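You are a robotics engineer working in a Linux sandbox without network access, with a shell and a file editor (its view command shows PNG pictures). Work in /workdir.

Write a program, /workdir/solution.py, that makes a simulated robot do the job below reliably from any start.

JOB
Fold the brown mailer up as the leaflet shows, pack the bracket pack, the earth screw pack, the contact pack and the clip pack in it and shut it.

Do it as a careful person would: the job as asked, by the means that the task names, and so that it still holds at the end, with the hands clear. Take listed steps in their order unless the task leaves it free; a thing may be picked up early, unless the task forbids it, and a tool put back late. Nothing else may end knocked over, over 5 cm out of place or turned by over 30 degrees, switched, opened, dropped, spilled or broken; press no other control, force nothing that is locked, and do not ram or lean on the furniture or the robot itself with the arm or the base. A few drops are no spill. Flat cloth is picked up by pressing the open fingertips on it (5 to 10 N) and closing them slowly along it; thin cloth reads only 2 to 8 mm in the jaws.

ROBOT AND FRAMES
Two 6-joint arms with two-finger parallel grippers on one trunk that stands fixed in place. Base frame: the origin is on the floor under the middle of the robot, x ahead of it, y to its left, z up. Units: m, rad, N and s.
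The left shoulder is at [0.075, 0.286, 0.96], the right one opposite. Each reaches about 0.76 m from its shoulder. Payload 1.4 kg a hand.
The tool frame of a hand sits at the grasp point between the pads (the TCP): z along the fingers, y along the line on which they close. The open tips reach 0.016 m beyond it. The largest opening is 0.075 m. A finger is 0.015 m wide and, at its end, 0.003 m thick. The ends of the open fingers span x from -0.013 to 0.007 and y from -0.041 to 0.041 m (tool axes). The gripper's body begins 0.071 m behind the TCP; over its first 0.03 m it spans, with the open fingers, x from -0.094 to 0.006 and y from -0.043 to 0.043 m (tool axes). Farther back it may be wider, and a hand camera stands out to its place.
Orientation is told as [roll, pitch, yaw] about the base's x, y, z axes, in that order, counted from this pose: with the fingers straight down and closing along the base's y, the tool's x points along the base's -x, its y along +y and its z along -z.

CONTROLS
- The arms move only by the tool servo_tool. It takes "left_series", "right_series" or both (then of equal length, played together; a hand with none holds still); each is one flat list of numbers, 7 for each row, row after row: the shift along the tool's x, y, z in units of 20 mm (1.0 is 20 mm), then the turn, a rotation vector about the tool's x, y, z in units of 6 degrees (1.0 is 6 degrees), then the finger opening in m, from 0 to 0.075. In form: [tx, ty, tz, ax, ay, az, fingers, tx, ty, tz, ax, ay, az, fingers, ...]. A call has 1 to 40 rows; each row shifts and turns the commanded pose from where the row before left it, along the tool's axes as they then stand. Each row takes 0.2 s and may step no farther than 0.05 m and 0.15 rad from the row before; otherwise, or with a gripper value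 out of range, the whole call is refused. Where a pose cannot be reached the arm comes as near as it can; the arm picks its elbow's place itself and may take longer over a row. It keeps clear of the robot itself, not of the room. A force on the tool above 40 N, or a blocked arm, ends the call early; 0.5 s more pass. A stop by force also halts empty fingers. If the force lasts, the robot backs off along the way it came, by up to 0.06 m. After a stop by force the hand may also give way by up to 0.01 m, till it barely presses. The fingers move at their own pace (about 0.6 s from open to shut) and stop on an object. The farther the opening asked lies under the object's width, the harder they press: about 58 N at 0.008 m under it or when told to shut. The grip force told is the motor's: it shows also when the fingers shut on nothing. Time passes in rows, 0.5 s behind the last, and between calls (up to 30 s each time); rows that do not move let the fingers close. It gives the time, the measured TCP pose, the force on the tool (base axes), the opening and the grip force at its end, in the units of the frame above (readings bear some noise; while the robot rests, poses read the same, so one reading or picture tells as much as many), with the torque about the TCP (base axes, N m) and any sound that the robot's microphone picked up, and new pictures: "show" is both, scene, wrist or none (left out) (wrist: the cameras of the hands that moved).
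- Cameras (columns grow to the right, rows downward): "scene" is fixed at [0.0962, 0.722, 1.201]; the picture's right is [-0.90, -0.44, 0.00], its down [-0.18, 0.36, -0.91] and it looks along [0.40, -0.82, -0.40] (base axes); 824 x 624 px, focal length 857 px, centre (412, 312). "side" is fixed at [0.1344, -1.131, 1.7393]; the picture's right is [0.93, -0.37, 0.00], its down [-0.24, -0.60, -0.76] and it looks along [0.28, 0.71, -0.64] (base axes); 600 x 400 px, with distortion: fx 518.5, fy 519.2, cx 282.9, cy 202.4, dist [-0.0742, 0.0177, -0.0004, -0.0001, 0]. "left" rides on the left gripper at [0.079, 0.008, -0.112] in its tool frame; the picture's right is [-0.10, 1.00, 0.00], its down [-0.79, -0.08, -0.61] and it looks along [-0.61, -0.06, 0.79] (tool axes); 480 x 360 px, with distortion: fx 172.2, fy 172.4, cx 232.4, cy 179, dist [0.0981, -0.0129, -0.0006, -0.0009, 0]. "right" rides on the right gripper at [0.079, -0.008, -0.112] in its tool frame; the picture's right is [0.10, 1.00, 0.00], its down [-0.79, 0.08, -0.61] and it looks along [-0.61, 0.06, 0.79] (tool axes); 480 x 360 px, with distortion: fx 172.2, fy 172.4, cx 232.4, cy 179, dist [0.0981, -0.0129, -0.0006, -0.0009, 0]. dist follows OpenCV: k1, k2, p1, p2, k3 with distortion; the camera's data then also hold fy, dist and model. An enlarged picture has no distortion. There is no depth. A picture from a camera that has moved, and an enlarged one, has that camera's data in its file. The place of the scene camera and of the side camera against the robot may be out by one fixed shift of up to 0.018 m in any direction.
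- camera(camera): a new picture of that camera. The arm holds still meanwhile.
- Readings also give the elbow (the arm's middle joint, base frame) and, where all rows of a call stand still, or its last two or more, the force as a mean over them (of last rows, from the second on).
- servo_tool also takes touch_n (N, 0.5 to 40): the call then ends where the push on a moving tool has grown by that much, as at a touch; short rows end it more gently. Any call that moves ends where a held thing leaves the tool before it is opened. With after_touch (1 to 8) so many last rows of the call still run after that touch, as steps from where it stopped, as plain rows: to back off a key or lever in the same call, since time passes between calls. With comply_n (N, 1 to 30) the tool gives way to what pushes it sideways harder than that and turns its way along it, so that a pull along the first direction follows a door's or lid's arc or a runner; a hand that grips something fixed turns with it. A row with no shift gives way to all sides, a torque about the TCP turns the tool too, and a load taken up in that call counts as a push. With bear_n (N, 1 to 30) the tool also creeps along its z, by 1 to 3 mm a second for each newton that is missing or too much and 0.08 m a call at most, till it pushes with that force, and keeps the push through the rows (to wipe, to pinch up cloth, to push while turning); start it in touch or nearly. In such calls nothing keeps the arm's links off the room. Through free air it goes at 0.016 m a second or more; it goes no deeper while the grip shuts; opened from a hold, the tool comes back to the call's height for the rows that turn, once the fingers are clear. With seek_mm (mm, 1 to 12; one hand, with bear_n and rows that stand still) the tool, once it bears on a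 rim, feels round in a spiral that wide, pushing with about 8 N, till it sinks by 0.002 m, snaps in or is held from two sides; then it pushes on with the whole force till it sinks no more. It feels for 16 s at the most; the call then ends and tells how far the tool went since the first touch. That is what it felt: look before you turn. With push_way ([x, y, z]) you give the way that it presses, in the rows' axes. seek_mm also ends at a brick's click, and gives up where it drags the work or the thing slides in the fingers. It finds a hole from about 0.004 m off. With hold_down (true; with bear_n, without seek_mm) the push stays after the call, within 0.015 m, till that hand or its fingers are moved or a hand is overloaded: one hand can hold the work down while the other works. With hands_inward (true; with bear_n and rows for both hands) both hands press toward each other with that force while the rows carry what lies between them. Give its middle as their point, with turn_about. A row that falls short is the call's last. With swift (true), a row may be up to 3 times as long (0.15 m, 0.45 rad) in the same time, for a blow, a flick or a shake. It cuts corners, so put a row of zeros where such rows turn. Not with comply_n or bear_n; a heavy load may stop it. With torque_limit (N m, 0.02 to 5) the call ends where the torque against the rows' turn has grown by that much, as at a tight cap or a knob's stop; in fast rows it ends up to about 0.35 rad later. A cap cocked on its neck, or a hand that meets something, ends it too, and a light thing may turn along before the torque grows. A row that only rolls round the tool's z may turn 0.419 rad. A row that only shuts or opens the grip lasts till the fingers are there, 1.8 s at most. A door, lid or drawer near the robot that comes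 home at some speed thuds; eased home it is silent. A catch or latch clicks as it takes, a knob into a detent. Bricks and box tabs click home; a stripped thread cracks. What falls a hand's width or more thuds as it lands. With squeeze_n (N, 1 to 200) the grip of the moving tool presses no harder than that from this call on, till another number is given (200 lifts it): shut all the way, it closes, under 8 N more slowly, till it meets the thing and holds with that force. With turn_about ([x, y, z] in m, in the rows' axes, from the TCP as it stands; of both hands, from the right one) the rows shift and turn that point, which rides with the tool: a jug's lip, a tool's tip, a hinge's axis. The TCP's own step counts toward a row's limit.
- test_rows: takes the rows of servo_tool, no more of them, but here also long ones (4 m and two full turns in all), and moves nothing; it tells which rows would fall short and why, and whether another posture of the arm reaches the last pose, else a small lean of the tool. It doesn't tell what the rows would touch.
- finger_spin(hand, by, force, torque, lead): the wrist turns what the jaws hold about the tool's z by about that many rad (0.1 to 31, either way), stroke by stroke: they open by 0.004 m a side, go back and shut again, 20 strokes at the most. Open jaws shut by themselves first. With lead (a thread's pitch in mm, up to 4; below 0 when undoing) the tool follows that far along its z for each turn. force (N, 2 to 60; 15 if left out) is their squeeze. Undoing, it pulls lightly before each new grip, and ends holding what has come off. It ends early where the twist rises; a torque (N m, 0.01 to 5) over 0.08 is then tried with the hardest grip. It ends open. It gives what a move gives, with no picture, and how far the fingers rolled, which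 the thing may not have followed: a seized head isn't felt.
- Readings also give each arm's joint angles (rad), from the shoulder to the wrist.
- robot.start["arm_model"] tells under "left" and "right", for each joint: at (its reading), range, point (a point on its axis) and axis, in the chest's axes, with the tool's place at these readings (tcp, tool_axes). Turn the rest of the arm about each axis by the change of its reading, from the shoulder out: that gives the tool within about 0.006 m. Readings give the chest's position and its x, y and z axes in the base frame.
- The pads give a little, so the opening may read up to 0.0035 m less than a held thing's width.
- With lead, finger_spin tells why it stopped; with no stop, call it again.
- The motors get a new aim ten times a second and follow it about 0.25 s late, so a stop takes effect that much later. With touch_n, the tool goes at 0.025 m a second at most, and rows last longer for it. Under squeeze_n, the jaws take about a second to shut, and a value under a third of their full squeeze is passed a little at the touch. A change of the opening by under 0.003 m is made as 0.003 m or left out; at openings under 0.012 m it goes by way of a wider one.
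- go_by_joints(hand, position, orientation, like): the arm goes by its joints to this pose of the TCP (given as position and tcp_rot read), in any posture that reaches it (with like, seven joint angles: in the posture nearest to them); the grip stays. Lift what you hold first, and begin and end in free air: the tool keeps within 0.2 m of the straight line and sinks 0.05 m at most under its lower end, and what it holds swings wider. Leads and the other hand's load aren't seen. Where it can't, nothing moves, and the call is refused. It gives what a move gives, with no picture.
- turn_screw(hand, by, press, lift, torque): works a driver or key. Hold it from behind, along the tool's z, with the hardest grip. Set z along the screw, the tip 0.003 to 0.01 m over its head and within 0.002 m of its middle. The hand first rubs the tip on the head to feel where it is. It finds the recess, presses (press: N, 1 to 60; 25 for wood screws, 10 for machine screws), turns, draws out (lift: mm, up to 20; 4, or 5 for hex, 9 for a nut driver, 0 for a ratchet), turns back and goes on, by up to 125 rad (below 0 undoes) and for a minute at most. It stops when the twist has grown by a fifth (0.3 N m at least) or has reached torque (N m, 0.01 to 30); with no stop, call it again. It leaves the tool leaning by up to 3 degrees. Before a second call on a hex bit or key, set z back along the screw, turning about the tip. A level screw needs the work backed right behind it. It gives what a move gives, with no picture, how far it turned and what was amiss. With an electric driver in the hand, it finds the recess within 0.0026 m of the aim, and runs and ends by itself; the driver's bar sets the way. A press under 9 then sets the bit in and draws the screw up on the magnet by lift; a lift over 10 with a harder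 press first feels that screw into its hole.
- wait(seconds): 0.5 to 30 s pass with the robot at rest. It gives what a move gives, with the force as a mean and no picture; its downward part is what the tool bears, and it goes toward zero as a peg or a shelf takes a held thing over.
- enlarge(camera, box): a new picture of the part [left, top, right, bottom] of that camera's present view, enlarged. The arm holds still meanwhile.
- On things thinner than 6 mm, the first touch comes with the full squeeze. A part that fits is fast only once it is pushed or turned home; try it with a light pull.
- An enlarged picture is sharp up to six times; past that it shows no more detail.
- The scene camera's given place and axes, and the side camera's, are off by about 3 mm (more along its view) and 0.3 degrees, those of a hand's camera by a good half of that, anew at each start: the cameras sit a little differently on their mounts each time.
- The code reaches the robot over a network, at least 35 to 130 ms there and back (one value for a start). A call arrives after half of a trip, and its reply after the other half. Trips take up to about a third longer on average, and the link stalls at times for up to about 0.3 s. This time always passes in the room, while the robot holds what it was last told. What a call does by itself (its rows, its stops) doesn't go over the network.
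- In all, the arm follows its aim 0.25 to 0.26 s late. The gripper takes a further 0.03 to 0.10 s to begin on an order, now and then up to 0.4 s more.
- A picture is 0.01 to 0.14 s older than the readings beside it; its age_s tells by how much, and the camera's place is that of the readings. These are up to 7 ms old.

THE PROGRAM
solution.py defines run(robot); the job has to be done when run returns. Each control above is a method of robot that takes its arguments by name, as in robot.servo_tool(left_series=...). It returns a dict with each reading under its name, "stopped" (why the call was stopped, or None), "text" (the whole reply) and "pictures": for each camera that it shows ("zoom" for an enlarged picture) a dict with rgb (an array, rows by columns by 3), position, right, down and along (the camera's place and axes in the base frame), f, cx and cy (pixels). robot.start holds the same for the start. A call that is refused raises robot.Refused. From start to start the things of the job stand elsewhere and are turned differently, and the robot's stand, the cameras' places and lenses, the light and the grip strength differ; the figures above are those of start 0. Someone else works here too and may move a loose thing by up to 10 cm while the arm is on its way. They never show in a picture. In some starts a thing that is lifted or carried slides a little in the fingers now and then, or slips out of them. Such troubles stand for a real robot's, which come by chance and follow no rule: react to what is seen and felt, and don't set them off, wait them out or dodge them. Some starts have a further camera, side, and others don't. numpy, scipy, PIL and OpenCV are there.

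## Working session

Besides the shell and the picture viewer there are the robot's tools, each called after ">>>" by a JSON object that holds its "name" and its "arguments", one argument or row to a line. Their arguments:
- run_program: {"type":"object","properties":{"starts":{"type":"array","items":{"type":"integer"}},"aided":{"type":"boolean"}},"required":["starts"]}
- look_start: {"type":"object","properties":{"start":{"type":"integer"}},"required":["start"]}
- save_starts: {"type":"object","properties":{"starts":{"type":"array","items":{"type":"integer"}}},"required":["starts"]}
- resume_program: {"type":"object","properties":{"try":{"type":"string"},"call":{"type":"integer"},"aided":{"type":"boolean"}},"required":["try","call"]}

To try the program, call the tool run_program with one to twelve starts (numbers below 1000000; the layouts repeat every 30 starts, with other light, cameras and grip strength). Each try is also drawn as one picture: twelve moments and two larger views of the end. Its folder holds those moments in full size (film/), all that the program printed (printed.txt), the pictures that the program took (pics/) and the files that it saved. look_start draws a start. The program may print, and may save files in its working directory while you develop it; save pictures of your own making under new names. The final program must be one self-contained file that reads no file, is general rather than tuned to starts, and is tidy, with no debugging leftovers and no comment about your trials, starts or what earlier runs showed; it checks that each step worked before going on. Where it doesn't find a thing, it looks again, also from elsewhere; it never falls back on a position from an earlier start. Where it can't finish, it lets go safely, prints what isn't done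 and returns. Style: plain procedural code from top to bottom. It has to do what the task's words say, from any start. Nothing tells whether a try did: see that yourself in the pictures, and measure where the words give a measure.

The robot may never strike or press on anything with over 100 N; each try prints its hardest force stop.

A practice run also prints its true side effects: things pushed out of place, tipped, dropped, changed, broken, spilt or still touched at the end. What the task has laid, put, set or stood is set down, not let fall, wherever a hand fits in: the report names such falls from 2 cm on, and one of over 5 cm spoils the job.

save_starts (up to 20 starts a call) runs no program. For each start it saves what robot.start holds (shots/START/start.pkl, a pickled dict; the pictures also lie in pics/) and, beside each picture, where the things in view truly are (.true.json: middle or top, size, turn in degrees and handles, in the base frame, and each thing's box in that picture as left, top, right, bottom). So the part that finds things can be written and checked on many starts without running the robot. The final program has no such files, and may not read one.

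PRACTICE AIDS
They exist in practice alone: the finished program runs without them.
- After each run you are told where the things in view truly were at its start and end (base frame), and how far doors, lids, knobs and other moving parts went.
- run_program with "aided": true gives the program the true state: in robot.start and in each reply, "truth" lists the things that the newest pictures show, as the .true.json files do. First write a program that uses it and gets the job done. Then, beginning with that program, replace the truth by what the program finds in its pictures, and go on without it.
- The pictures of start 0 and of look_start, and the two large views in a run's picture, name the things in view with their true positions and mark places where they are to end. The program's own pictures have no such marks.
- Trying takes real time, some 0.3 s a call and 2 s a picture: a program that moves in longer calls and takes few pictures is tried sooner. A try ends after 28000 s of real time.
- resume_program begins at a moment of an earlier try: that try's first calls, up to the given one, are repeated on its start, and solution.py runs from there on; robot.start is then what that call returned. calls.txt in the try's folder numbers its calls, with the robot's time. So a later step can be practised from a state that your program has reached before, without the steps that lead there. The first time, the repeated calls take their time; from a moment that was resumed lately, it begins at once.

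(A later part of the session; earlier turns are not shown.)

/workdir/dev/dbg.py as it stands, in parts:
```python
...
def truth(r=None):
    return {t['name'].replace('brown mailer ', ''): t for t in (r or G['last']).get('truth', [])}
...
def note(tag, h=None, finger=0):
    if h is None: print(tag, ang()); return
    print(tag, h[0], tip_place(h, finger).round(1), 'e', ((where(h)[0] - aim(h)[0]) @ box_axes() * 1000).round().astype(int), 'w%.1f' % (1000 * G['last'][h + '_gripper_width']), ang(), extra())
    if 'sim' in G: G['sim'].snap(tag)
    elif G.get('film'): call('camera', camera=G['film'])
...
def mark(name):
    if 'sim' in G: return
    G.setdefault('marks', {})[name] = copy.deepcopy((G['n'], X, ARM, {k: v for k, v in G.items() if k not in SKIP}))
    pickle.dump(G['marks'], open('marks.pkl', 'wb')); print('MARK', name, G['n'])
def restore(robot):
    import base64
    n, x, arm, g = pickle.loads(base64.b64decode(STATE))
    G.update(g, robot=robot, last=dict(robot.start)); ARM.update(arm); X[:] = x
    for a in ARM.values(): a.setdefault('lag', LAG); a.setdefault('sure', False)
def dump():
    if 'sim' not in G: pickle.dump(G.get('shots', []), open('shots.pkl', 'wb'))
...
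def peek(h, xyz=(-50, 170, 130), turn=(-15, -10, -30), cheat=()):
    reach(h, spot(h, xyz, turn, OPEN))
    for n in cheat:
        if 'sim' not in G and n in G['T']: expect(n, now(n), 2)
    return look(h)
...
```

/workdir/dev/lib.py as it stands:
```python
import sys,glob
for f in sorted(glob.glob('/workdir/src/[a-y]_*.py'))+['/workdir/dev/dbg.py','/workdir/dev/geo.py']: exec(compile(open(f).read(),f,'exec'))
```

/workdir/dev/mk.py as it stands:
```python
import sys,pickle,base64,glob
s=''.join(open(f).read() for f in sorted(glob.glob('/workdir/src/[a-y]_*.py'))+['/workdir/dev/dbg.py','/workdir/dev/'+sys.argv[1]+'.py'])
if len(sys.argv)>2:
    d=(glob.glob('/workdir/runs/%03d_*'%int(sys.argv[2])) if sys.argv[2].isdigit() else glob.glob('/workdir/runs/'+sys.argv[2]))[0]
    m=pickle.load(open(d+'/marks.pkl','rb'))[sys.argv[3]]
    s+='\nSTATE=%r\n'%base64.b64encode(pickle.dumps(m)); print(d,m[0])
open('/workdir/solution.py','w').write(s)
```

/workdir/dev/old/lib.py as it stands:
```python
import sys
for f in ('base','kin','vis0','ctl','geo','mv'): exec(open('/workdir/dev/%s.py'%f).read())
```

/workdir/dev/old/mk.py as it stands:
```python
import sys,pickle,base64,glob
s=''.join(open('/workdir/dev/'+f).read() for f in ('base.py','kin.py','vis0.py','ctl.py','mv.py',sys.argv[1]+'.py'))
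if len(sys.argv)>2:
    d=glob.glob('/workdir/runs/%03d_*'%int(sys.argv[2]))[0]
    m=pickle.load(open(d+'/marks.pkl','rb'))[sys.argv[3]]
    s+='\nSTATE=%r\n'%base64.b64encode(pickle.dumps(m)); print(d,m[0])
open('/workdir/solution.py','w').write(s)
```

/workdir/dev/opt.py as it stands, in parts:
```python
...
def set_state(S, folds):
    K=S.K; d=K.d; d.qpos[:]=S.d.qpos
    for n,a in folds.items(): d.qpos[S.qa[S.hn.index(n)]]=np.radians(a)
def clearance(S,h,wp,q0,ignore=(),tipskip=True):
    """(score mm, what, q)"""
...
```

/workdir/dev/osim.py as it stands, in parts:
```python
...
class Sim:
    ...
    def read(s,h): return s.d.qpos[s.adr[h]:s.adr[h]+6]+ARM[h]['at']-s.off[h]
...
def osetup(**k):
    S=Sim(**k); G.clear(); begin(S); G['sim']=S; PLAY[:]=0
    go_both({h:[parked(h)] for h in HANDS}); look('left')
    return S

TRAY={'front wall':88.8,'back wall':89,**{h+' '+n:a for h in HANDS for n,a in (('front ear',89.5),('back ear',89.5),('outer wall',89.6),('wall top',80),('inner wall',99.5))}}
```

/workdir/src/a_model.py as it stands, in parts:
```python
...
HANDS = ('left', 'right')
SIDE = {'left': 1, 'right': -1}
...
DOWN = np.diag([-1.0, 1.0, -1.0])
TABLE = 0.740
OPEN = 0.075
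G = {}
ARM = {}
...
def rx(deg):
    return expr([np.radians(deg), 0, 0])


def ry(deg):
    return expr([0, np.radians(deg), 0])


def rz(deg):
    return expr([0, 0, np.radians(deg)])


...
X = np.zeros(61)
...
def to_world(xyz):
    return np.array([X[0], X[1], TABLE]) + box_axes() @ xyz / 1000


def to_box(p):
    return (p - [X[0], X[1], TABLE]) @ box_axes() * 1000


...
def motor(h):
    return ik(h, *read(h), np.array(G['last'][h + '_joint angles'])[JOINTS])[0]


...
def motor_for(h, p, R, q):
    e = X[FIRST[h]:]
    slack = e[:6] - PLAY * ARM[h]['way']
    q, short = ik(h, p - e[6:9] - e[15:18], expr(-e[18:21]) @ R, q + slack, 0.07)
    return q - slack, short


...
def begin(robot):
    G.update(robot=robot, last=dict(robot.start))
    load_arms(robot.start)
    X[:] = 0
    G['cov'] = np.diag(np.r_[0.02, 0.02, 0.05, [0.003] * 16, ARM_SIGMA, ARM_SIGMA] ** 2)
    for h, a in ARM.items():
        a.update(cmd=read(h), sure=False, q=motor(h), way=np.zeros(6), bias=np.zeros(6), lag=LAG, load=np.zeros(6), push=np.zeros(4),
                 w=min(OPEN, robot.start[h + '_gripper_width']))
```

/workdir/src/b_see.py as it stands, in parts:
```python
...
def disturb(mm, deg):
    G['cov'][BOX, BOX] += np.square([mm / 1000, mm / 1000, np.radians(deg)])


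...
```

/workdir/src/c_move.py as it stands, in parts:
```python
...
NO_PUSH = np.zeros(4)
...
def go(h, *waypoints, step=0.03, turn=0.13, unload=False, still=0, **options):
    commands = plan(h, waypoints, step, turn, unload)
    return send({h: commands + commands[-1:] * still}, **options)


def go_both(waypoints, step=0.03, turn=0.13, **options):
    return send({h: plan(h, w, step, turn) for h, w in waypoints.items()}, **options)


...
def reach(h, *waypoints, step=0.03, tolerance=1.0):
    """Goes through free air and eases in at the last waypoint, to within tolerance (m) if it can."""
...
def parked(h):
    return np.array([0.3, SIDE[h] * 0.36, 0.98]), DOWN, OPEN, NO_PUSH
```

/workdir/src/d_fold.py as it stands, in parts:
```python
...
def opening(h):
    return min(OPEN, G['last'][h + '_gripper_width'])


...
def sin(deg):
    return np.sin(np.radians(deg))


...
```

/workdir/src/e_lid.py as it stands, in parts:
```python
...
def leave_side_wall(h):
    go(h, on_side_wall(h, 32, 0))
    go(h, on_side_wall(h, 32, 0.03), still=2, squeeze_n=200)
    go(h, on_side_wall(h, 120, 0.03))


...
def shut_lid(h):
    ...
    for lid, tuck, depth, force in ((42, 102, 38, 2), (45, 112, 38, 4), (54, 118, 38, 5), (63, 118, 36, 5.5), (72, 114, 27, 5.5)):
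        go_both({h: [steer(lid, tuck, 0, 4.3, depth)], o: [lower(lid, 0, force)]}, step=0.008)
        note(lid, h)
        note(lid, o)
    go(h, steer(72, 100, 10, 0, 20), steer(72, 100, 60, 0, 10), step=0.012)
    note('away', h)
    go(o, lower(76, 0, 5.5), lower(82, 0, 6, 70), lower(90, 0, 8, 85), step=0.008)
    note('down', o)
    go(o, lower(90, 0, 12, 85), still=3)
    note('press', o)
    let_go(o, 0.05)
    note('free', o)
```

View /tmp/l.png

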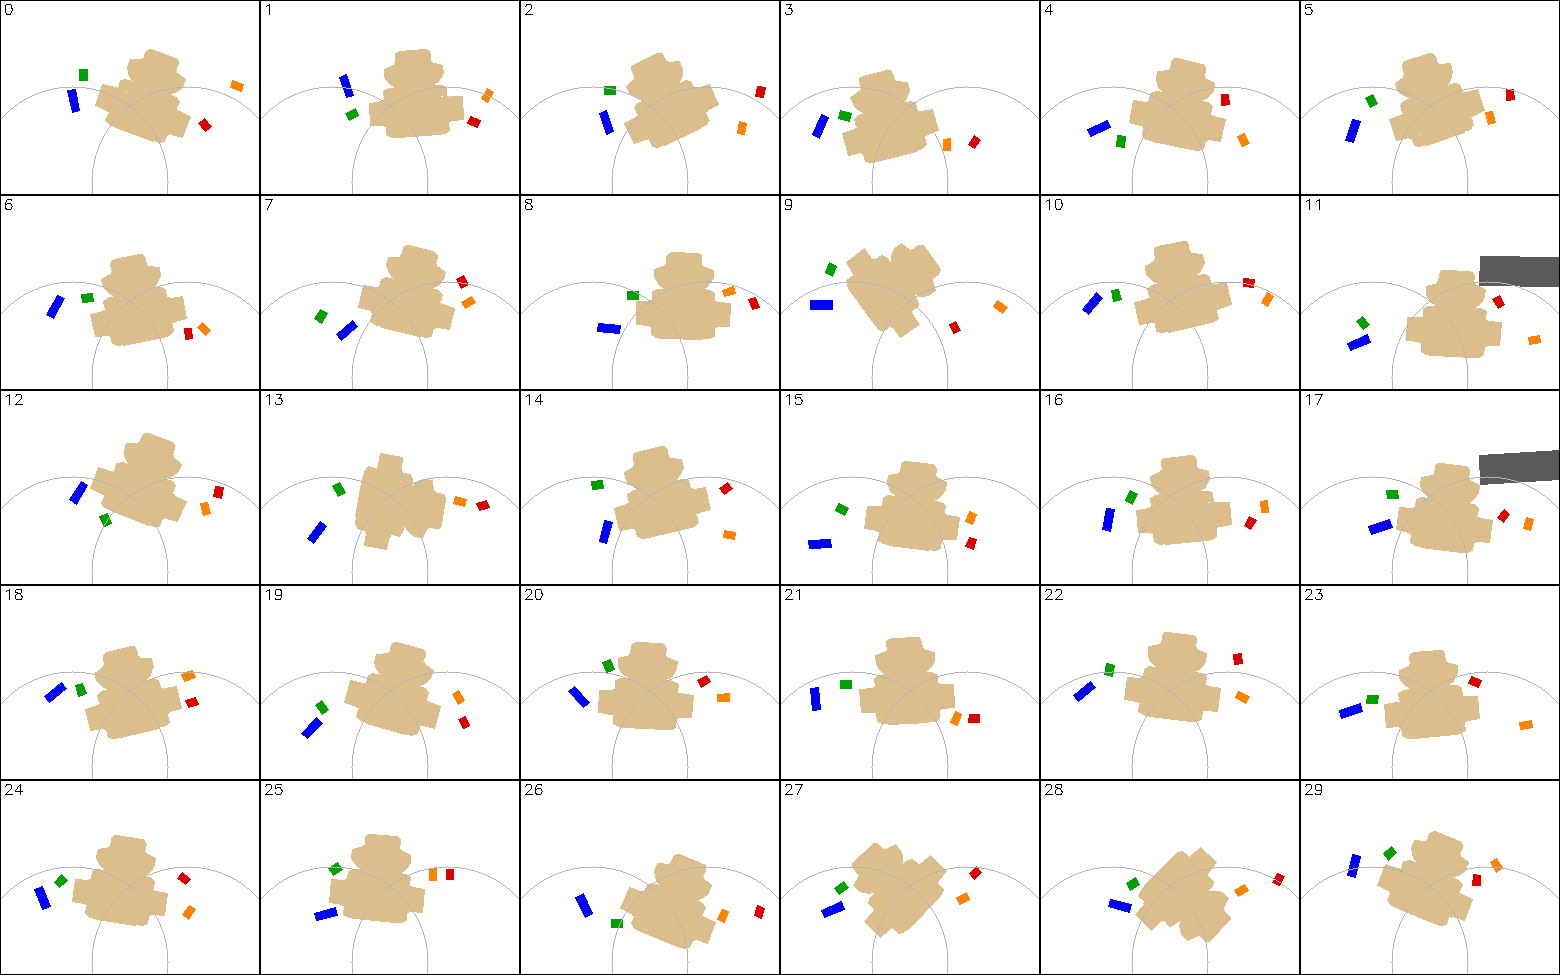

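```bash
cd /workdir && git init -q 2>/dev/null; cp -r src /tmp/src_ctx7; mv src/e_lid.py src/f_lid.py; cat > src/e_pack.py <<'E'


# ---------------------------------------------------------------- the packs
# For each pack: the hand that takes it, its size (mm) and its place in the mailer (x, y, yaw).

PACKS = {'bracket pack': ('left', (110, 40, 24), (31, 0, -90)),
         'earth screw pack': ('left', (55, 40, 18), (-21, 50, 0)),
         'contact pack': ('right', (58, 36, 20), (-21, -1, 0)),
         'clip pack': ('right', (52, 38, 18), (-21, -51, 0))}
PLACE = {}
GRIP_DEPTH = 13


def at_pack(name, place, pitch, roll, w, lift=0.0, back=0.0):
    """The waypoint that has a pack between the fingertips; its place is x, y and the way that the hand faces."""
    h, size, _ = PACKS[name]
    R = rz(place[2]) @ rx(roll) @ ry(pitch) @ DOWN
    low = TABLE + (size[2] - GRIP_DEPTH + lift + 0.25 * size[1] * abs(sin(roll))) / 1000
    return np.array([place[0], place[1], low]) - R @ (-0.003, 0, 0.014 + back / 1000), R, w, NO_PUSH


def margin(h, waypoints):
    """How far (rad) the joints stay from their ends on the way through these waypoints; below 0 if out of reach."""
    low, high = ARM[h]['range'].T
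    q, least = ARM[h]['home'], 1.0
    for p, R, _, _ in waypoints:
        q, short = motor_for(h, p, R, q)
        least = min(least, (np.minimum(q - low, high - q) - (0, 0, 0.3, 0, 0, 0)).min() if short < 0.001 else -short)
    return least


def choose_grip(name, pitches, rolls):
    """The easiest way to face, pitch and roll the hand for this pack, or None."""
    h, (x, y, yaw) = PACKS[name][0], PLACE[name]
    grips = [(yaw + half, pitch, roll) for half in (0, 180) for pitch in pitches for roll in rolls]
    scores = [min(0.3, margin(h, [at_pack(name, (x, y, face), pitch, roll, OPEN, 0, back) for back in (70, 0)]))
              - 0.004 * abs(roll) - 0.001 * abs(pitch - pitches[0]) for face, pitch, roll in grips]
    return grips[np.argmax(scores)] if max(scores) > 0.02 else None


def holds_pack(name):
    h, size, _ = PACKS[name]
    return abs(1000 * opening(h) - size[1]) < 7


def take_pack(name, face, pitch, roll):
    h, size, _ = PACKS[name]
    w, place = (size[1] + 22) / 1000, (*PLACE[name][:2], face)
    reach(h, at_pack(name, place, pitch, roll, w, 40, 70), at_pack(name, place, pitch, roll, w, 0, 45))
    reach(h, at_pack(name, place, pitch, roll, w), step=0.012, tolerance=0.002)
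    note('at', h)
    go(h, at_pack(name, place, pitch, roll, 0), still=6, squeeze_n=12)
    go(h, at_pack(name, place, pitch, roll, 0, 15), at_pack(name, place, pitch, roll, 0, 35), step=0.012)
    note('lifted', h)
    return holds_pack(name)


def release_pack(name, place, pitch, roll, lift):
    h, size, _ = PACKS[name]
    w = (size[1] + 5) / 1000
    reach(h, at_pack(name, place, pitch, roll, 0, lift + 28), step=0.015, tolerance=0.002)
    go(h, at_pack(name, place, pitch, roll, 0, lift + 4), at_pack(name, place, pitch, roll, 0, lift - 2), step=0.006)
    note('down', h)
    go(h, at_pack(name, place, pitch, roll, w, lift - 1), still=2, squeeze_n=200)
    go(h, at_pack(name, place, pitch, roll, w, lift, 25), at_pack(name, place, pitch, roll, w, lift + 40, 70), step=0.015)
    note('free', h)


def pack_in(name):
    h, size, (x, y, yaw) = PACKS[name]
    long = size[0] > 100
    grip = choose_grip(name, (0, -12, 12) if long else (-25, -18, -32), (0,))
    print(name, grip)
    if not take_pack(name, *grip):
        return False
    pitch, roll = grip[1], -20 * long

    def at(y):
        return *to_world((x, y, 0))[:2], np.degrees(X[2]) + yaw

    go(h, at_pack(name, at(SIDE[h] * 230), pitch, roll, 0, 40), at_pack(name, at(SIDE[h] * 190), pitch, roll, 0, 82), step=0.025)
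    note('beside', h)
    reach(h, at_pack(name, at(y), pitch, roll, 0, 82), step=0.025)
    note('over', h)
    release_pack(name, at(y), pitch, roll, 3 + 3 * long)
    go(h, at_pack(name, at(SIDE[h] * 200), pitch, roll, OPEN, 60, 70))
    note('away', h)
E
python - <<'E'
s=open('/workdir/src/a_model.py').read()
s=s.replace("a.update(cmd=read(h), sure=False, q=motor(h),","a.update(cmd=read(h), sure=False, q=motor(h), home=motor(h),")
open('/workdir/src/a_model.py','w').write(s)
s=open('/workdir/dev/dbg.py').read()
s=s.replace("a.setdefault('sure', False)","a.setdefault('sure', False); a.setdefault('home', a['at'])")
s+='''
def true_packs():
    for n in PACKS:
        t = G.get('T', {}).get(n) or truth().get(n)
        if t: PLACE[n] = (*t['centre'][:2], t['yaw'])
def packs_in_box():
    for n in PACKS:
        t = G.get('T', {}).get(n)
        if t: print('  ', n, to_box(np.array(t['centre'])).round(), 'yaw %.0f' % (t['yaw'] - np.degrees(X[2])), t.get('tilt'))
'''
open('/workdir/dev/dbg.py','w').write(s)
E
cat > dev/e29.py <<'E'
def run(robot):
    if 'sim' not in G: restore(robot)
    G['min']=1.5; G['hide']=('wall',' ear')
    go_both({h:[parked(h)] for h in HANDS})
    for n in PACKS:
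        true_packs(); h=PACKS[n][0]
        if n.startswith(('br','co')): disturb(2,1); peek(h)
        pack_in(n); packs_in_box(); disturb(2,1); peek(h)
        if n.startswith(('ea','cl')): go(h,parked(h))
    mark('packed')
    dump()
E
cat > /tmp/t.py <<'E'
exec(open('/workdir/dev/lib.py').read()); exec(open('/workdir/dev/osim.py').read()); exec(open('/workdir/dev/'+sys.argv[1]+'.py').read())
pk=[('bracket pack',(110,40,24),.426,.355,-137),('earth screw pack',(55,40,18),.58,.215,-172),('contact pack',(58,36,20),.422,-.367,-88),('clip pack',(52,38,18),.507,-.272,115)]
S=osetup(box=(.405,0,0),mu=.6,folds={'lid':7},lock=TRAY,load=.0,packs=pk)
run(S)
E
python /tmp/t.py e29
```

```text
bracket pack (43.00006160626887, 0, 0)
at l [ 21.4 354.6  10. ] e [0 0 0] w62.0 li=7 | 403 0 0 a0 t0  :: 
lifted l [ 21.2 354.7  43.9] e [ 0  0 -1] w40.0 li=7 | 402 0 0 a0 t0  :: l.f+1.0>bp:12 l.f-1.0>bp:12
beside l [ 31.3 190.5  94. ] e [ 1 -1 -1] w40.0 li=7 | 401 -34 0 a-4 t0  SHORT 3 TIGHT l4:0.07 :: l.f+1.0>bp:12 l.f-1.0>bp:12 l.l5.0>llw:1
over l [ 44.  -10.3  76.6] e [ 0  0 13] w39.9 llwi=2 li=8 | 396 -170 0 a-9 t0  SHORT 52 TIGHT l3:0.35 l4:0.07 :: bracket pack>llw:3 l.f+1.0>bp:12 l.f+1.1>llw:2 l.f-1.0>bp:13 l.l5.0>llw:23 l.l5.0>lid:2
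down l [ 47.9 -13.1  64.1] e [ 19 -15  48] w40.0 llwi=10 li=44 | 401 -176 22 a-8 t20  SHORT 19 TIGHT l3:0.37 l4:0.07 :: bracket pack>llw:2 l.f+1.0>bp:12 l.f+1.1>llw:4 l.f-1.0>bp:13 l.l5.0>llw:19
free l [ 42.9  13.9 116.7] e [-7  9 -3] w45.0 llwi=2 li=36 | 449 -194 0 a6 t0  SHORT 34 TIGHT l3:0.37 l4:0.07 :: clip pack>bw:0 l.f+1.0>bp:58 l.f+1.1>llw:5 l.f+1.2>llw:2 l.f-1.0>bp:58 l.f-1.2>llw:4 l.l5.0>llw:11
away l [ 42.7 209.  134.3] e [-10   7  -1] w75.0 llwi=2 li=36 | 448 -194 0 a6 t0  SHORT 16 TIGHT l3:0.54 l4:0.07 :: 
   bracket pack [ 29. -12.  12.] yaw 90 None
   earth screw pack [176. 215.   9.] yaw -172 None
   contact pack [  18. -367.   10.] yaw -88 None
   clip pack [ 137. -278.    9.] yaw 95 None
earth screw pack (7.9997887751122505, -25, 0)
at l [170.7 392.9   2.6] e [ 0 -2 -1] w62.0 llwi=2 li=35 | 446 -194 0 a6 t0  TIGHT l4:0.16 :: l.f+1.0>table:12 l.f-1.0>table:15
lifted l [171.1 395.1  38.5] e [1 1 0] w39.9 llwi=2 li=35 | 446 -194 0 a6 t0  :: l.f+1.0>esp:11 l.f+1.0>table:15 l.f+1.1>esp:8 l.f-1.0>esp:12 l.f-1.1>esp:20
beside l [-22.6 192.3  74.8] e [ -1   2 -11] w39.9 llwi=2 li=35 | 445 -194 0 a6 t0  :: l.f+1.0>esp:10 l.f+1.1>esp:4 l.f-1.0>esp:11 l.f-1.1>esp:5
over l [-25.6  58.4  83.4] e [ -1   2 -14] w39.9 llwi=2 li=33 | 454 -269 0 a6 t0  SHORT 103 TIGHT l3:0.35 :: contact pack>row:0 l.f+1.0>esp:9 l.f+1.1>esp:5 l.f-1.0>esp:11 l.f-1.1>esp:4 l.f-1.2>llw:4 l.f-1.2>tf:2
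down l [-24.6  55.5   5.5] e [-2  3 -4] w39.9 llwi=2 li=32 | 483 -282 0 a-0 t0  SHORT 109 TIGHT l3:0.35 :: clip pack>bw:0 contact pack>row:0 l.f+1.0>esp:9 l.f+1.1>esp:4 l.f-1.0>esp:11 l.f-1.1>esp:4 l.f-1.1>low:1 l.f-1.2>llw:2 l.f-1.2>lid:4 l.f-1.2>tf:2 l.l3.2>tf:5
free l [-49.8  49.3 109.8] e [ 2 -1  0] w45.0 llwi=2 li=32 | 484 -285 0 a0 t0  SHORT 73 TIGHT l3:0.35 :: contact pack>row:0 l.f+1.0>esp:39 l.f+1.1>esp:19 l.f-1.0>esp:42 l.f-1.1>esp:19 l.f-1.1>low:1
away l [-54.1 203.4 123.1] e [-3  3 -4] w75.0 llwi=2 li=32 | 483 -285 0 a0 t0  :: 
   bracket pack [  3. 183.  12.] yaw 84 None
   earth screw pack [-27.  53.   9.] yaw -179 None
   contact pack [ -42. -223.   10.] yaw -96 None
   clip pack [ 110. -100.    9.] yaw 85 None
contact pack (-90.37240331275275, -25, 0)
at r [-55.2 133.5   5.1] e [-1  1 -1] w58.0 llwi=2 li=36 | 533 -273 0 a7 t0  :: clip pack>bw:0 r.f+1.0>rwt:1 r.f+1.1>row:1 r.f+1.2>tf:1 r.l3.2>tf:6 r.l5.0>tf:0
lifted r [-54.3 133.6  40. ] e [ 0  0 -1] w35.8 llwi=2 li=36 | 532 -273 0 a7 t0  :: r.f+1.0>cp:11 r.f+1.1>cp:4 r.f-1.0>cp:8 r.f-1.1>cp:6
beside r [-21.6 190.1  87.1] e [ 0  0 -1] w35.8 llwi=2 li=36 | 531 -273 0 a7 t0  :: r.f+1.0>cp:10 r.f+1.1>cp:4 r.f-1.0>cp:8 r.f-1.1>cp:6
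over r [-22.6   1.2  86.9] e [-1  0 -1] w35.8 llwi=2 li=31 | 530 -273 0 a6 t0  :: r.f+1.0>cp:9 r.f+1.1>cp:4 r.f-1.0>cp:8 r.f-1.1>cp:6 r.l5.0>tf:0
down r [-23.7   0.6  10.7] e [-2  0  4] w35.9 llwi=2 li=32 | 555 -273 0 a8 t0  :: clip pack>bw:0 contact pack>fw:12 r.f+1.0>cp:12 r.f+1.1>cp:6 r.f-1.0>cp:14 r.f-1.1>cp:7
free r [-50.2   1.5 112.6] e [ 1 -1  0] w41.0 llwi=2 li=32 | 554 -273 0 a8 t0  :: r.f+1.0>cp:39 r.f+1.1>cp:19 r.f-1.0>cp:30 r.f-1.1>cp:28
away r [-50.8 200.5 128.6] e [ 0  0 -1] w75.0 llwi=2 li=32 | 554 -273 0 a8 t0  :: 
   bracket pack [-47. 274.  12.] yaw 90 None
   earth screw pack [-65. 141.   9.] yaw -173 None
   contact pack [-20.  -1.  10.] yaw 6 None
   clip pack [157.  13.   9.] yaw 98 None
clip pack NoneTraceback (most recent call last):
  File "/tmp/t.py", line 4, in <module>
    run(S)
    ~~~^^^
  File "<string>", line 8, in run
  File "/workdir/src/e_pack.py", line 74, in pack_in
    if not take_pack(name, *grip):
           ~~~~~~~~~^^^^^^^^^^^^^
TypeError: Value after * must be an iterable, not NoneType
```

```bash
cd /workdir && python - <<'E'
s=open('/workdir/src/e_pack.py').read()
s=s.replace("GRIP_DEPTH = 13","GRIP_DEPTH = 11")
s=s.replace("pitch, roll = grip[1], -20 * long","pitch, roll = grip[1], 20 * long")
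s=s.replace("still=2, squeeze_n=200)","still=3)")
s=s.replace("+ 0.25 * size[1] * abs(sin(roll)))","+ 0.25 * size[1] * abs(sin(roll)) + 3 * abs(sin(pitch)))")
open('/workdir/src/e_pack.py','w').write(s)
E
python /tmp/t.py e29
```

```text
bracket pack (43.00006160626887, 0, 0)
at l [ 21.4 354.6  12. ] e [0 0 0] w62.0 li=7 | 403 0 0 a0 t0  :: 
lifted l [ 21.2 354.7  45.9] e [ 0  0 -1] w40.0 li=7 | 402 0 0 a0 t0  :: l.f+1.0>bp:13 l.f-1.0>bp:13
beside l [ 29.8 191.   95.8] e [-1  0 -2] w40.0 li=7 | 400 -10 0 a-1 t0  :: l.f+1.0>bp:12 l.f+1.2>llw:2 l.f-1.0>bp:12 l.l5.0>llw:1
over l [29.3  1.8 95.2] e [-2  1 -2] w40.0 li=4 | 402 -25 0 a-4 t0  :: l.f+1.0>bp:12 l.f+1.2>lid:1 l.f+1.2>tf:5 l.f-1.0>bp:12
down l [30.2  0.8 21. ] e [-1  0  2] w39.9 li=3 | 402 -26 0 a-3 t0  :: bracket pack>base:4 l.f+1.0>bp:12 l.f+1.2>lid:1 l.f-1.0>bp:13 l.l3.2>tf:4
free l [  8.9   0.9 128.2] e [1 0 1] w45.0 li=4 | 401 -26 0 a-3 t0  :: bracket pack>base:3 l.f+1.0>bp:12 l.f-1.0>bp:12 l.l3.2>tf:0
away l [  7.8 200.7 141.6] e [0 0 0] w75.0 li=4 | 400 -26 0 a-3 t0  :: bracket pack>base:1
   bracket pack [31.  0. 15.] yaw 90 None
   earth screw pack [176. 215.   9.] yaw -172 None
   contact pack [  18. -367.   10.] yaw -88 None
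   clip pack [ 103. -272.    9.] yaw 115 None
earth screw pack (7.9997887751122505, -25, 0)
at l [165.8 250.2   7.8] e [1 0 1] w62.0 li=4 | 399 -25 0 a-3 t0  :: bracket pack>base:1
lifted l [165.3 250.1  41.6] e [0 0 0] w39.8 li=4 | 398 -25 0 a-4 t0  :: bracket pack>base:1 l.f+1.0>esp:13 l.f-1.0>esp:13
beside l [-21.  190.8  88.7] e [1 1 0] w39.9 li=4 | 398 -25 0 a-4 t0  :: bracket pack>base:1 l.f+1.0>esp:12 l.f-1.0>esp:12
over l [-20.7  50.6  88.8] e [1 1 0] w39.9 li=4 | 397 -25 0 a-4 t0  :: bracket pack>base:1 l.f+1.0>esp:13 l.f-1.0>esp:13
down l [-21.4  50.8  10.6] e [0 1 3] w39.9 li=4 | 396 -25 0 a-4 t0  :: bracket pack>base:1 earth screw pack>base:3 l.f+1.0>esp:13 l.f-1.0>esp:13
free l [-50.5  49.5 113.5] e [1 0 0] w45.0 li=4 | 396 -25 0 a-4 t0  :: bracket pack>base:1 earth screw pack>base:3 l.f+1.0>esp:12 l.f-1.0>esp:12
away l [-50.7 199.6 130.6] e [0 0 0] w75.0 li=4 | 395 -25 0 a-4 t0  :: bracket pack>base:1 earth screw pack>base:0
   bracket pack [28. 27. 15.] yaw 93 None
   earth screw pack [-22.  51.  12.] yaw 180 None
   contact pack [  42. -340.   10.] yaw -85 None
   clip pack [ 122. -240.    9.] yaw 118 None
contact pack (-88.00001479634801, -25, 0)
at r [ 51.9 338.8   9. ] e [0 0 0] w58.0 li=4 | 392 -25 0 a-4 t0  :: bracket pack>base:1 earth screw pack>base:0
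lifted r [ 51.3 338.9  43.5] e [0 0 0] w35.8 li=4 | 391 -25 0 a-4 t0  :: bracket pack>base:1 earth screw pack>base:0 r.f+1.0>cp:10 r.f+1.1>cp:5 r.f-1.0>cp:8 r.f-1.1>cp:6
beside r [-22.  190.3  90.3] e [-1  0 -1] w35.9 li=4 | 390 -25 0 a-4 t0  TIGHT r3:0.58 :: bracket pack>base:1 earth screw pack>base:0 r.f+1.0>cp:9 r.f+1.1>cp:4 r.f-1.0>cp:9 r.f-1.1>cp:6
over r [-21.9   1.4  90.3] e [ 0  0 -1] w35.8 li=4 | 390 -25 0 a-4 t0  :: bracket pack>base:1 earth screw pack>base:0 r.f+1.0>cp:9 r.f+1.1>cp:4 r.f-1.0>cp:9 r.f-1.1>cp:6
down r [-21.7   1.3  11.7] e [0 0 2] w35.8 li=4 | 389 -25 0 a-4 t0  :: bracket pack>base:1 contact pack>base:2 earth screw pack>base:0 r.f+1.0>cp:9 r.f+1.1>cp:4 r.f-1.0>cp:9 r.f-1.1>cp:6
free r [-50.8   0.7 115.4] e [0 0 0] w41.0 li=4 | 388 -25 0 a-4 t0  :: bracket pack>base:1 contact pack>base:2 earth screw pack>base:0 r.f+1.0>cp:9 r.f+1.1>cp:4 r.f-1.0>cp:9 r.f-1.1>cp:6
away r [-50.8 199.7 132.6] e [0 0 0] w75.0 li=4 | 388 -25 0 a-4 t0  :: bracket pack>base:1 contact pack>base:0 earth screw pack>base:0
   bracket pack [27. 27. 15.] yaw 92 None
   earth screw pack [-23.  51.  12.] yaw 180 None
   contact pack [-22.  -1.  13.] yaw -0 None
   clip pack [ 130. -239.    9.] yaw 119 None
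clip pack (295.00007793409293, -25, 0)
at r [138.  235.5   7. ] e [-1  1  0] w60.0 li=2 | 395 -30 0 a1 t0  :: bracket pack>base:2 contact pack>base:0 earth screw pack>base:0 r.l5.3>rlw:2 r.l5.4>rlw:2
lifted r [138.6 235.9  41.2] e [ 0  0 -1] w37.8 li=2 | 395 -30 0 a2 t0  :: bracket pack>base:1 contact pack>base:0 earth screw pack>base:0 r.f+1.0>cp:10 r.f+1.1>cp:4 r.f-1.0>cp:8 r.f-1.1>cp:6 r.l5.4>rlw:0
beside r [-21.8 190.2  88.5] e [0 0 0] w37.8 li=2 | 395 -30 0 a2 t0  TIGHT r3:0.54 :: bracket pack>base:1 contact pack>base:0 earth screw pack>base:0 r.f+1.0>cp:9 r.f+1.1>cp:4 r.f-1.0>cp:9 r.f-1.1>cp:6
over r [-21.8  51.3  88.5] e [0 0 0] w37.8 li=2 | 394 -30 0 a2 t0  :: bracket pack>base:1 contact pack>base:0 earth screw pack>base:0 r.f+1.0>cp:9 r.f+1.1>cp:4 r.f-1.0>cp:9 r.f-1.1>cp:6
down r [-16.8  49.   10.8] e [4 2 3] w37.8 li=2 | 389 -30 0 a0 t0  :: bracket pack>base:1 contact pack>base:0 earth screw pack>base:0 r.f+1.0>cp:9 r.f+1.1>cp:4 r.f-1.0>cp:9 r.f-1.1>cp:6 r.f-1.1>fw:3 r.f-1.2>fw:2
free r [-50.8  50.7 113.4] e [0 0 0] w43.0 li=2 | 387 -30 0 a-0 t0  :: bracket pack>base:1 clip pack>base:0 contact pack>base:0 earth screw pack>base:0 r.f+1.0>cp:9 r.f+1.1>cp:4 r.f-1.0>cp:9 r.f-1.1>cp:6 r.f-1.1>fw:1 r.f-1.2>fw:2
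away r [-50.6 199.9 130.6] e [0 0 0] w75.0 li=2 | 387 -30 0 a-0 t0  :: bracket pack>base:1 clip pack>base:0 contact pack>base:0 earth screw pack>base:0
   bracket pack [30. 24. 15.] yaw 97 None
   earth screw pack [-21.  44.  12.] yaw 184 None
   contact pack [-18.  -3.  13.] yaw -0 None
   clip pack [-18. -49.  12.] yaw 179 None
```

```bash
cd /workdir && cat > /tmp/o.py <<'E'
exec(open('/workdir/dev/lib.py').read()); exec(open('/workdir/dev/osim.py').read()); exec(open('/workdir/dev/opt.py').read())
S=osetup(box=(.405,0,0),mu=.6,folds={'lid':0},lock=TRAY,load=.1)
n='bracket pack'
for F in ({'lid':9,'tuck flap':0},{'lid':-12,'tuck flap':51}):
  set_state(S,F)
  res=[]
  for x in (34,):
    for face in (-90,90):
      for roll in (15,20,25,30):
        for pitch in (-30,-15,0,15,30):
          pl=(*to_world((x,0,0))[:2],face)
          c=min((clearance(S,'left',at_pack(n,pl,pitch,-roll*np.sign(face),.045,3,b),ARM['left']['q'],tipskip=False,ignore=('base',))[:2] for b in (0,40,90)),key=lambda c:c[0])
          res.append((round(c[0]),x,face,roll,pitch,c[1]))
  print(F); [print(r) for r in sorted(res)[::-1][:8]]
  for nn,y in (('earth screw pack',50),('contact pack',-1),('clip pack',-51)):
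    h=PACKS[nn][0]
    for pitch in (-12,-16,-20,-25):
      pl=(*to_world((-19,y,0))[:2],0)
      print(nn,pitch,[('%.0f %s'%clearance(S,h,at_pack(nn,pl,pitch,0,.044,l,0),ARM[h]['q'],tipskip=False,ignore=('base',))[:2]) for l in (3,82)])
E
python /tmp/o.py
```

```text
{'lid': 9, 'tuck flap': 0}
(4, 34, -90, 30, 0, 'l.f+1.0/back wall')
(3, 34, -90, 30, -15, 'l.f+1.0/back wall')
(2, 34, -90, 30, -30, 'l.f+1.0/back wall')
(2, 34, -90, 25, -15, 'l.f+1.0/back wall')
(1, 34, -90, 25, 0, 'l.l3.2/tuck flap')
(0, 34, -90, 25, -30, 'l.l3.2/tuck flap')
(-14, 34, -90, 25, 15, 'l.f-1.2/right inner wall')
(-14, 34, -90, 20, 15, 'l.f-1.2/right inner wall')
earth screw pack -12 ['-34 l.l3.2/tuck flap', '-9 l.l5.0/tuck flap']
earth screw pack -16 ['-20 l.l3.2/tuck flap', '-3 l.f+1.2/tuck flap']
earth screw pack -20 ['-6 l.l3.2/tuck flap', '3 l.f+1.2/tuck flap']
earth screw pack -25 ['3 l.f+1.2/left inner wall', '11 l.f+1.2/tuck flap']
contact pack -12 ['-48 r.l3.2/l.l5.0', '-53 r.l4.0/l.l3.2']
contact pack -16 ['-46 r.l3.2/l.l5.0', '-46 r.l4.0/l.l3.2']
contact pack -20 ['-40 r.l3.2/l.l5.1', '-44 r.l3.2/l.l3.2']
contact pack -25 ['-48 r.l3.2/l.l5.1', '-53 r.l3.2/l.l3.2']
clip pack -12 ['-33 r.l3.2/tuck flap', '-25 r.l3.2/l.l3.2']
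clip pack -16 ['-28 r.l3.2/l.l5.0', '-34 r.l3.2/l.l3.2']
clip pack -20 ['-31 r.l3.2/l.l5.0', '-43 r.l3.2/l.l3.2']
clip pack -25 ['-28 r.l3.2/l.l5.0', '-52 r.l3.2/l.l3.2']
{'lid': -12, 'tuck flap': 51}
(4, 34, -90, 30, 0, 'l.f+1.0/back wall')
(3, 34, -90, 30, -15, 'l.f+1.0/back wall')
(3, 34, -90, 25, 0, 'l.f+1.0/back wall')
(2, 34, -90, 30, -30, 'l.f+1.0/back wall')
(2, 34, -90, 25, -15, 'l.f+1.0/back wall')
(2, 34, -90, 25, -30, 'l.f+1.0/back wall')
(2, 34, -90, 20, 0, 'l.f+1.0/back wall')
(-1, 34, -90, 20, -15, 'l.l3.2/tuck flap')
earth screw pack -12 ['-17 l.l3.2/tuck flap', '11 l.l5.2/tuck flap']
earth screw pack -16 ['-5 l.l3.2/tuck flap', '17 l.l5.0/tuck flap']
earth screw pack -20 ['5 l.f+1.2/left inner wall', '22 l.l5.0/tuck flap']
earth screw pack -25 ['3 l.f+1.2/left inner wall', '29 l.f+1.0/left inner wall']
contact pack -12 ['-48 r.l3.2/l.l5.0', '-53 r.l4.0/l.l3.2']
contact pack -16 ['-46 r.l3.2/l.l5.0', '-46 r.l4.0/l.l3.2']
contact pack -20 ['-40 r.l3.2/l.l5.1', '-44 r.l3.2/l.l3.2']
contact pack -25 ['-48 r.l3.2/l.l5.1', '-53 r.l3.2/l.l3.2']
clip pack -12 ['-22 r.l3.2/l.f-1.2', '-25 r.l3.2/l.l3.2']
clip pack -16 ['-28 r.l3.2/l.l5.0', '-34 r.l3.2/l.l3.2']
clip pack -20 ['-31 r.l3.2/l.l5.0', '-43 r.l3.2/l.l3.2']
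clip pack -25 ['-28 r.l3.2/l.l5.0', '-52 r.l3.2/l.l3.2']
```

```bash
cd /workdir && python - <<'E'
s=open('/workdir/src/e_pack.py').read()
a=s.index("def pack_in(name):")
s=s[:a]+'''def pack_in(name):
    h, size, (x, y, yaw) = PACKS[name]
    long = size[0] > 100
    grip = choose_grip(name, (0, -12) if long else (-22,), (0,))
    print(name, grip)
    if not take_pack(name, *grip):
        return False
    pitch, roll = grip[1], 25 * long

    def at(y, x=x):
        return *to_world((x, y, 0))[:2], np.degrees(X[2]) + yaw

    go(h, at_pack(name, at(SIDE[h] * 250, -15), pitch, roll, 0, 40), at_pack(name, at(SIDE[h] * 195, -15), pitch, roll, 0, 80), step=0.025)
    note('beside', h)
    reach(h, at_pack(name, at(y, min(x, -5)), pitch, roll, 0, 80), step=0.025)
    note('over', h)
    release_pack(name, at(y), pitch, roll, 3 + 4 * long)
    go(h, at_pack(name, at(SIDE[h] * 200), pitch, roll, OPEN, 60, 70))
    note('away', h)
'''
s=s.replace("(31, 0, -90)","(30, 0, -90)").replace("(-21, 50, 0)","(-19, 49, 0)").replace("(-21, -1, 0)","(-19, -1, 0)").replace("(-21, -51, 0)","(-19, -50, 0)")
s=s.replace("reach(h, at_pack(name, place, pitch, roll, 0, lift + 28), step=0.015, tolerance=0.002)","reach(h, at_pack(name, place, pitch, roll, 0, lift + 28 * (not roll), 28 * bool(roll)), step=0.015, tolerance=0.002)")
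open('/workdir/src/e_pack.py','w').write(s)
E
cat > dev/e29.py <<'E'
def run(robot):
    if 'sim' not in G: restore(robot); leave_side_wall('right')
    G['min']=1.5; G['hide']=('wall',' ear')
    go_both({h:[parked(h)] for h in HANDS})
    for n in PACKS:
        h=PACKS[n][0]
        if n.startswith(('br','co')): disturb(2,1); peek(h,(-70,190,170),(-20,-30,-20))
        true_packs()
        pack_in(n); packs_in_box(); disturb(2,1); peek(h,(-70,190,170),(-20,-30,-20))
        if n.startswith(('ea','cl')): go(h,parked(h))
    mark('packed')
    dump()
E
sed -i "s/folds={'lid':7}/folds={'lid':-12,'tuck flap':51}/" /tmp/t.py; python /tmp/t.py e29 | sed 's/[a-z ]*pack>base:[0-9]* //g; s/[lr].f[+-]1.[01]>[a-z]*p:[0-9]* *//g'; cd dev; python mk.py e29 44 tuck
```

```text
bracket pack (43.00006160626887, 0, 0)
at l [ 22.  354.6  12. ] e [0 0 0] w62.0 li=-12 tfl=51 | 402 0 0 a0 t0  :: 
lifted l [ 21.8 354.7  45.8] e [ 0  0 -1] w40.0 li=-12 tfl=51 | 401 0 0 a0 t0  :: 
beside l [-16.2 196.1  94.7] e [-2  0 -2] w40.0 li=-12 tfl=51 | 399 0 0 a0 t0  TIGHT l3:0.59 :: 
over l [-6.   1.4 94.2] e [-1  0 -2] w40.0 li=-12 tfl=51 | 398 0 0 a0 t0  :: 
down l [29.7  1.4 22.1] e [-1  0  1] w39.9 li=-12 tfl=51 | 397 0 0 a0 t0  ::
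free l [  1.6   0.6 127.5] e [1 0 1] w45.0 li=-12 tfl=51 | 397 0 0 a0 t0  ::
away l [  1.2 201.2 140. ] e [0 0 0] w75.0 li=-12 tfl=51 | 397 0 0 a0 t0  :: bracket pack>base:1
   bracket pack [31.  0. 15.] yaw 88 None
   earth screw pack [177. 215.   9.] yaw -172 None
   contact pack [  19. -367.   10.] yaw -88 None
   clip pack [ 104. -272.    9.] yaw 115 None
earth screw pack (7.9997887751122505, -22, 0)
at l [184.  214.5   7.7] e [1 0 1] w62.0 li=-12 tfl=51 | 396 0 0 a0 t0  :: bracket pack>base:1
lifted l [183.2 214.5  41.5] e [0 0 0] w39.8 li=-12 tfl=51 | 395 0 0 a0 t0  ::
beside l [-15.5 195.4  86.6] e [0 0 0] w39.9 li=-12 tfl=51 | 395 0 0 a0 t0  ::
over l [-19.4  49.3  86.6] e [0 0 0] w39.9 li=-12 tfl=51 | 395 0 0 a0 t0  ::
down l [-19.7  49.8  10.5] e [0 1 3] w39.8 li=-12 tfl=51 | 395 0 0 a0 t0  ::
free l [-45.5  48.6 114.8] e [0 0 0] w45.0 li=-12 tfl=51 | 394 0 0 a-0 t0  ::
away l [-45.4 199.8 131.9] e [0 0 0] w75.0 li=-12 tfl=51 | 394 0 0 a-0 t0  ::earth screw pack>base:0
   bracket pack [34.  0. 15.] yaw 88 None
   earth screw pack [-21.  50.  12.] yaw 180 None
   contact pack [  26. -367.   10.] yaw -88 None
   clip pack [ 111. -272.    9.] yaw 115 None
contact pack (-88.00001479634801, -22, 0)
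at r [ 30.9 366.7   8.8] e [0 0 0] w58.0 li=-12 tfl=51 | 391 0 0 a-0 t0  ::earth screw pack>base:0
lifted r [ 30.3 366.8  43.3] e [ 0  0 -1] w35.8 li=-12 tfl=51 | 391 0 0 a-0 t0  ::
beside r [-16.1 195.2  88.3] e [ 0  0 -1] w35.8 li=-12 tfl=51 | 390 0 0 a-0 t0  ::
over r [-20.    1.4  88.2] e [ 0  0 -1] w35.8 li=-12 tfl=51 | 390 0 0 a-0 t0  ::
down r [-20.1   1.5  11.6] e [0 0 2] w35.8 li=-12 tfl=51 | 389 0 0 a-0 t0  ::
free r [-45.5   0.8 116.8] e [0 0 0] w41.0 li=-12 tfl=51 | 388 0 0 a-1 t0  ::
away r [-45.5 199.7 133.8] e [0 0 0] w75.0 li=-12 tfl=51 | 388 0 0 a-1 t0  ::earth screw pack>base:0
   bracket pack [31.  0. 15.] yaw 88 None
   earth screw pack [-22.  50.  12.] yaw 180 None
   contact pack [-21.  -1.  13.] yaw -0 None
   clip pack [ 115. -272.    9.] yaw 115 None
clip pack (295.00007793409293, -22, 0)
at r [122.2 270.2   6.9] e [0 0 0] w60.0 li=-12 tfl=51 | 386 0 0 a-1 t0  ::earth screw pack>base:0
lifted r [121.9 270.2  41.4] e [0 0 0] w37.8 li=-12 tfl=51 | 386 0 0 a-1 t0  ::
beside r [-15.7 195.1  86.5] e [0 0 0] w37.8 li=-12 tfl=51 | 385 0 0 a-1 t0  ::
over r [-19.8  50.1  86.5] e [0 0 0] w37.8 li=-12 tfl=51 | 385 0 0 a-1 t0  ::
down r [-20.   50.5   9.6] e [0 0 2] w37.7 li=-12 tfl=51 | 384 0 0 a-1 t0  ::
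free r [-45.5  49.7 114.7] e [0 0 0] w43.0 li=-12 tfl=51 | 384 0 0 a-1 t0  ::
away r [-45.5 199.6 131.9] e [0 0 0] w75.0 li=-12 tfl=51 | 384 0 0 a-1 t0  ::earth screw pack>base:0
   bracket pack [29.  0. 15.] yaw 88 None
   earth screw pack [-22.  50.  12.] yaw 180 None
   contact pack [-21.  -2.  13.] yaw -1 None
   clip pack [-20. -50.  12.] yaw 180 None
/workdir/runs/044_start20 375
```

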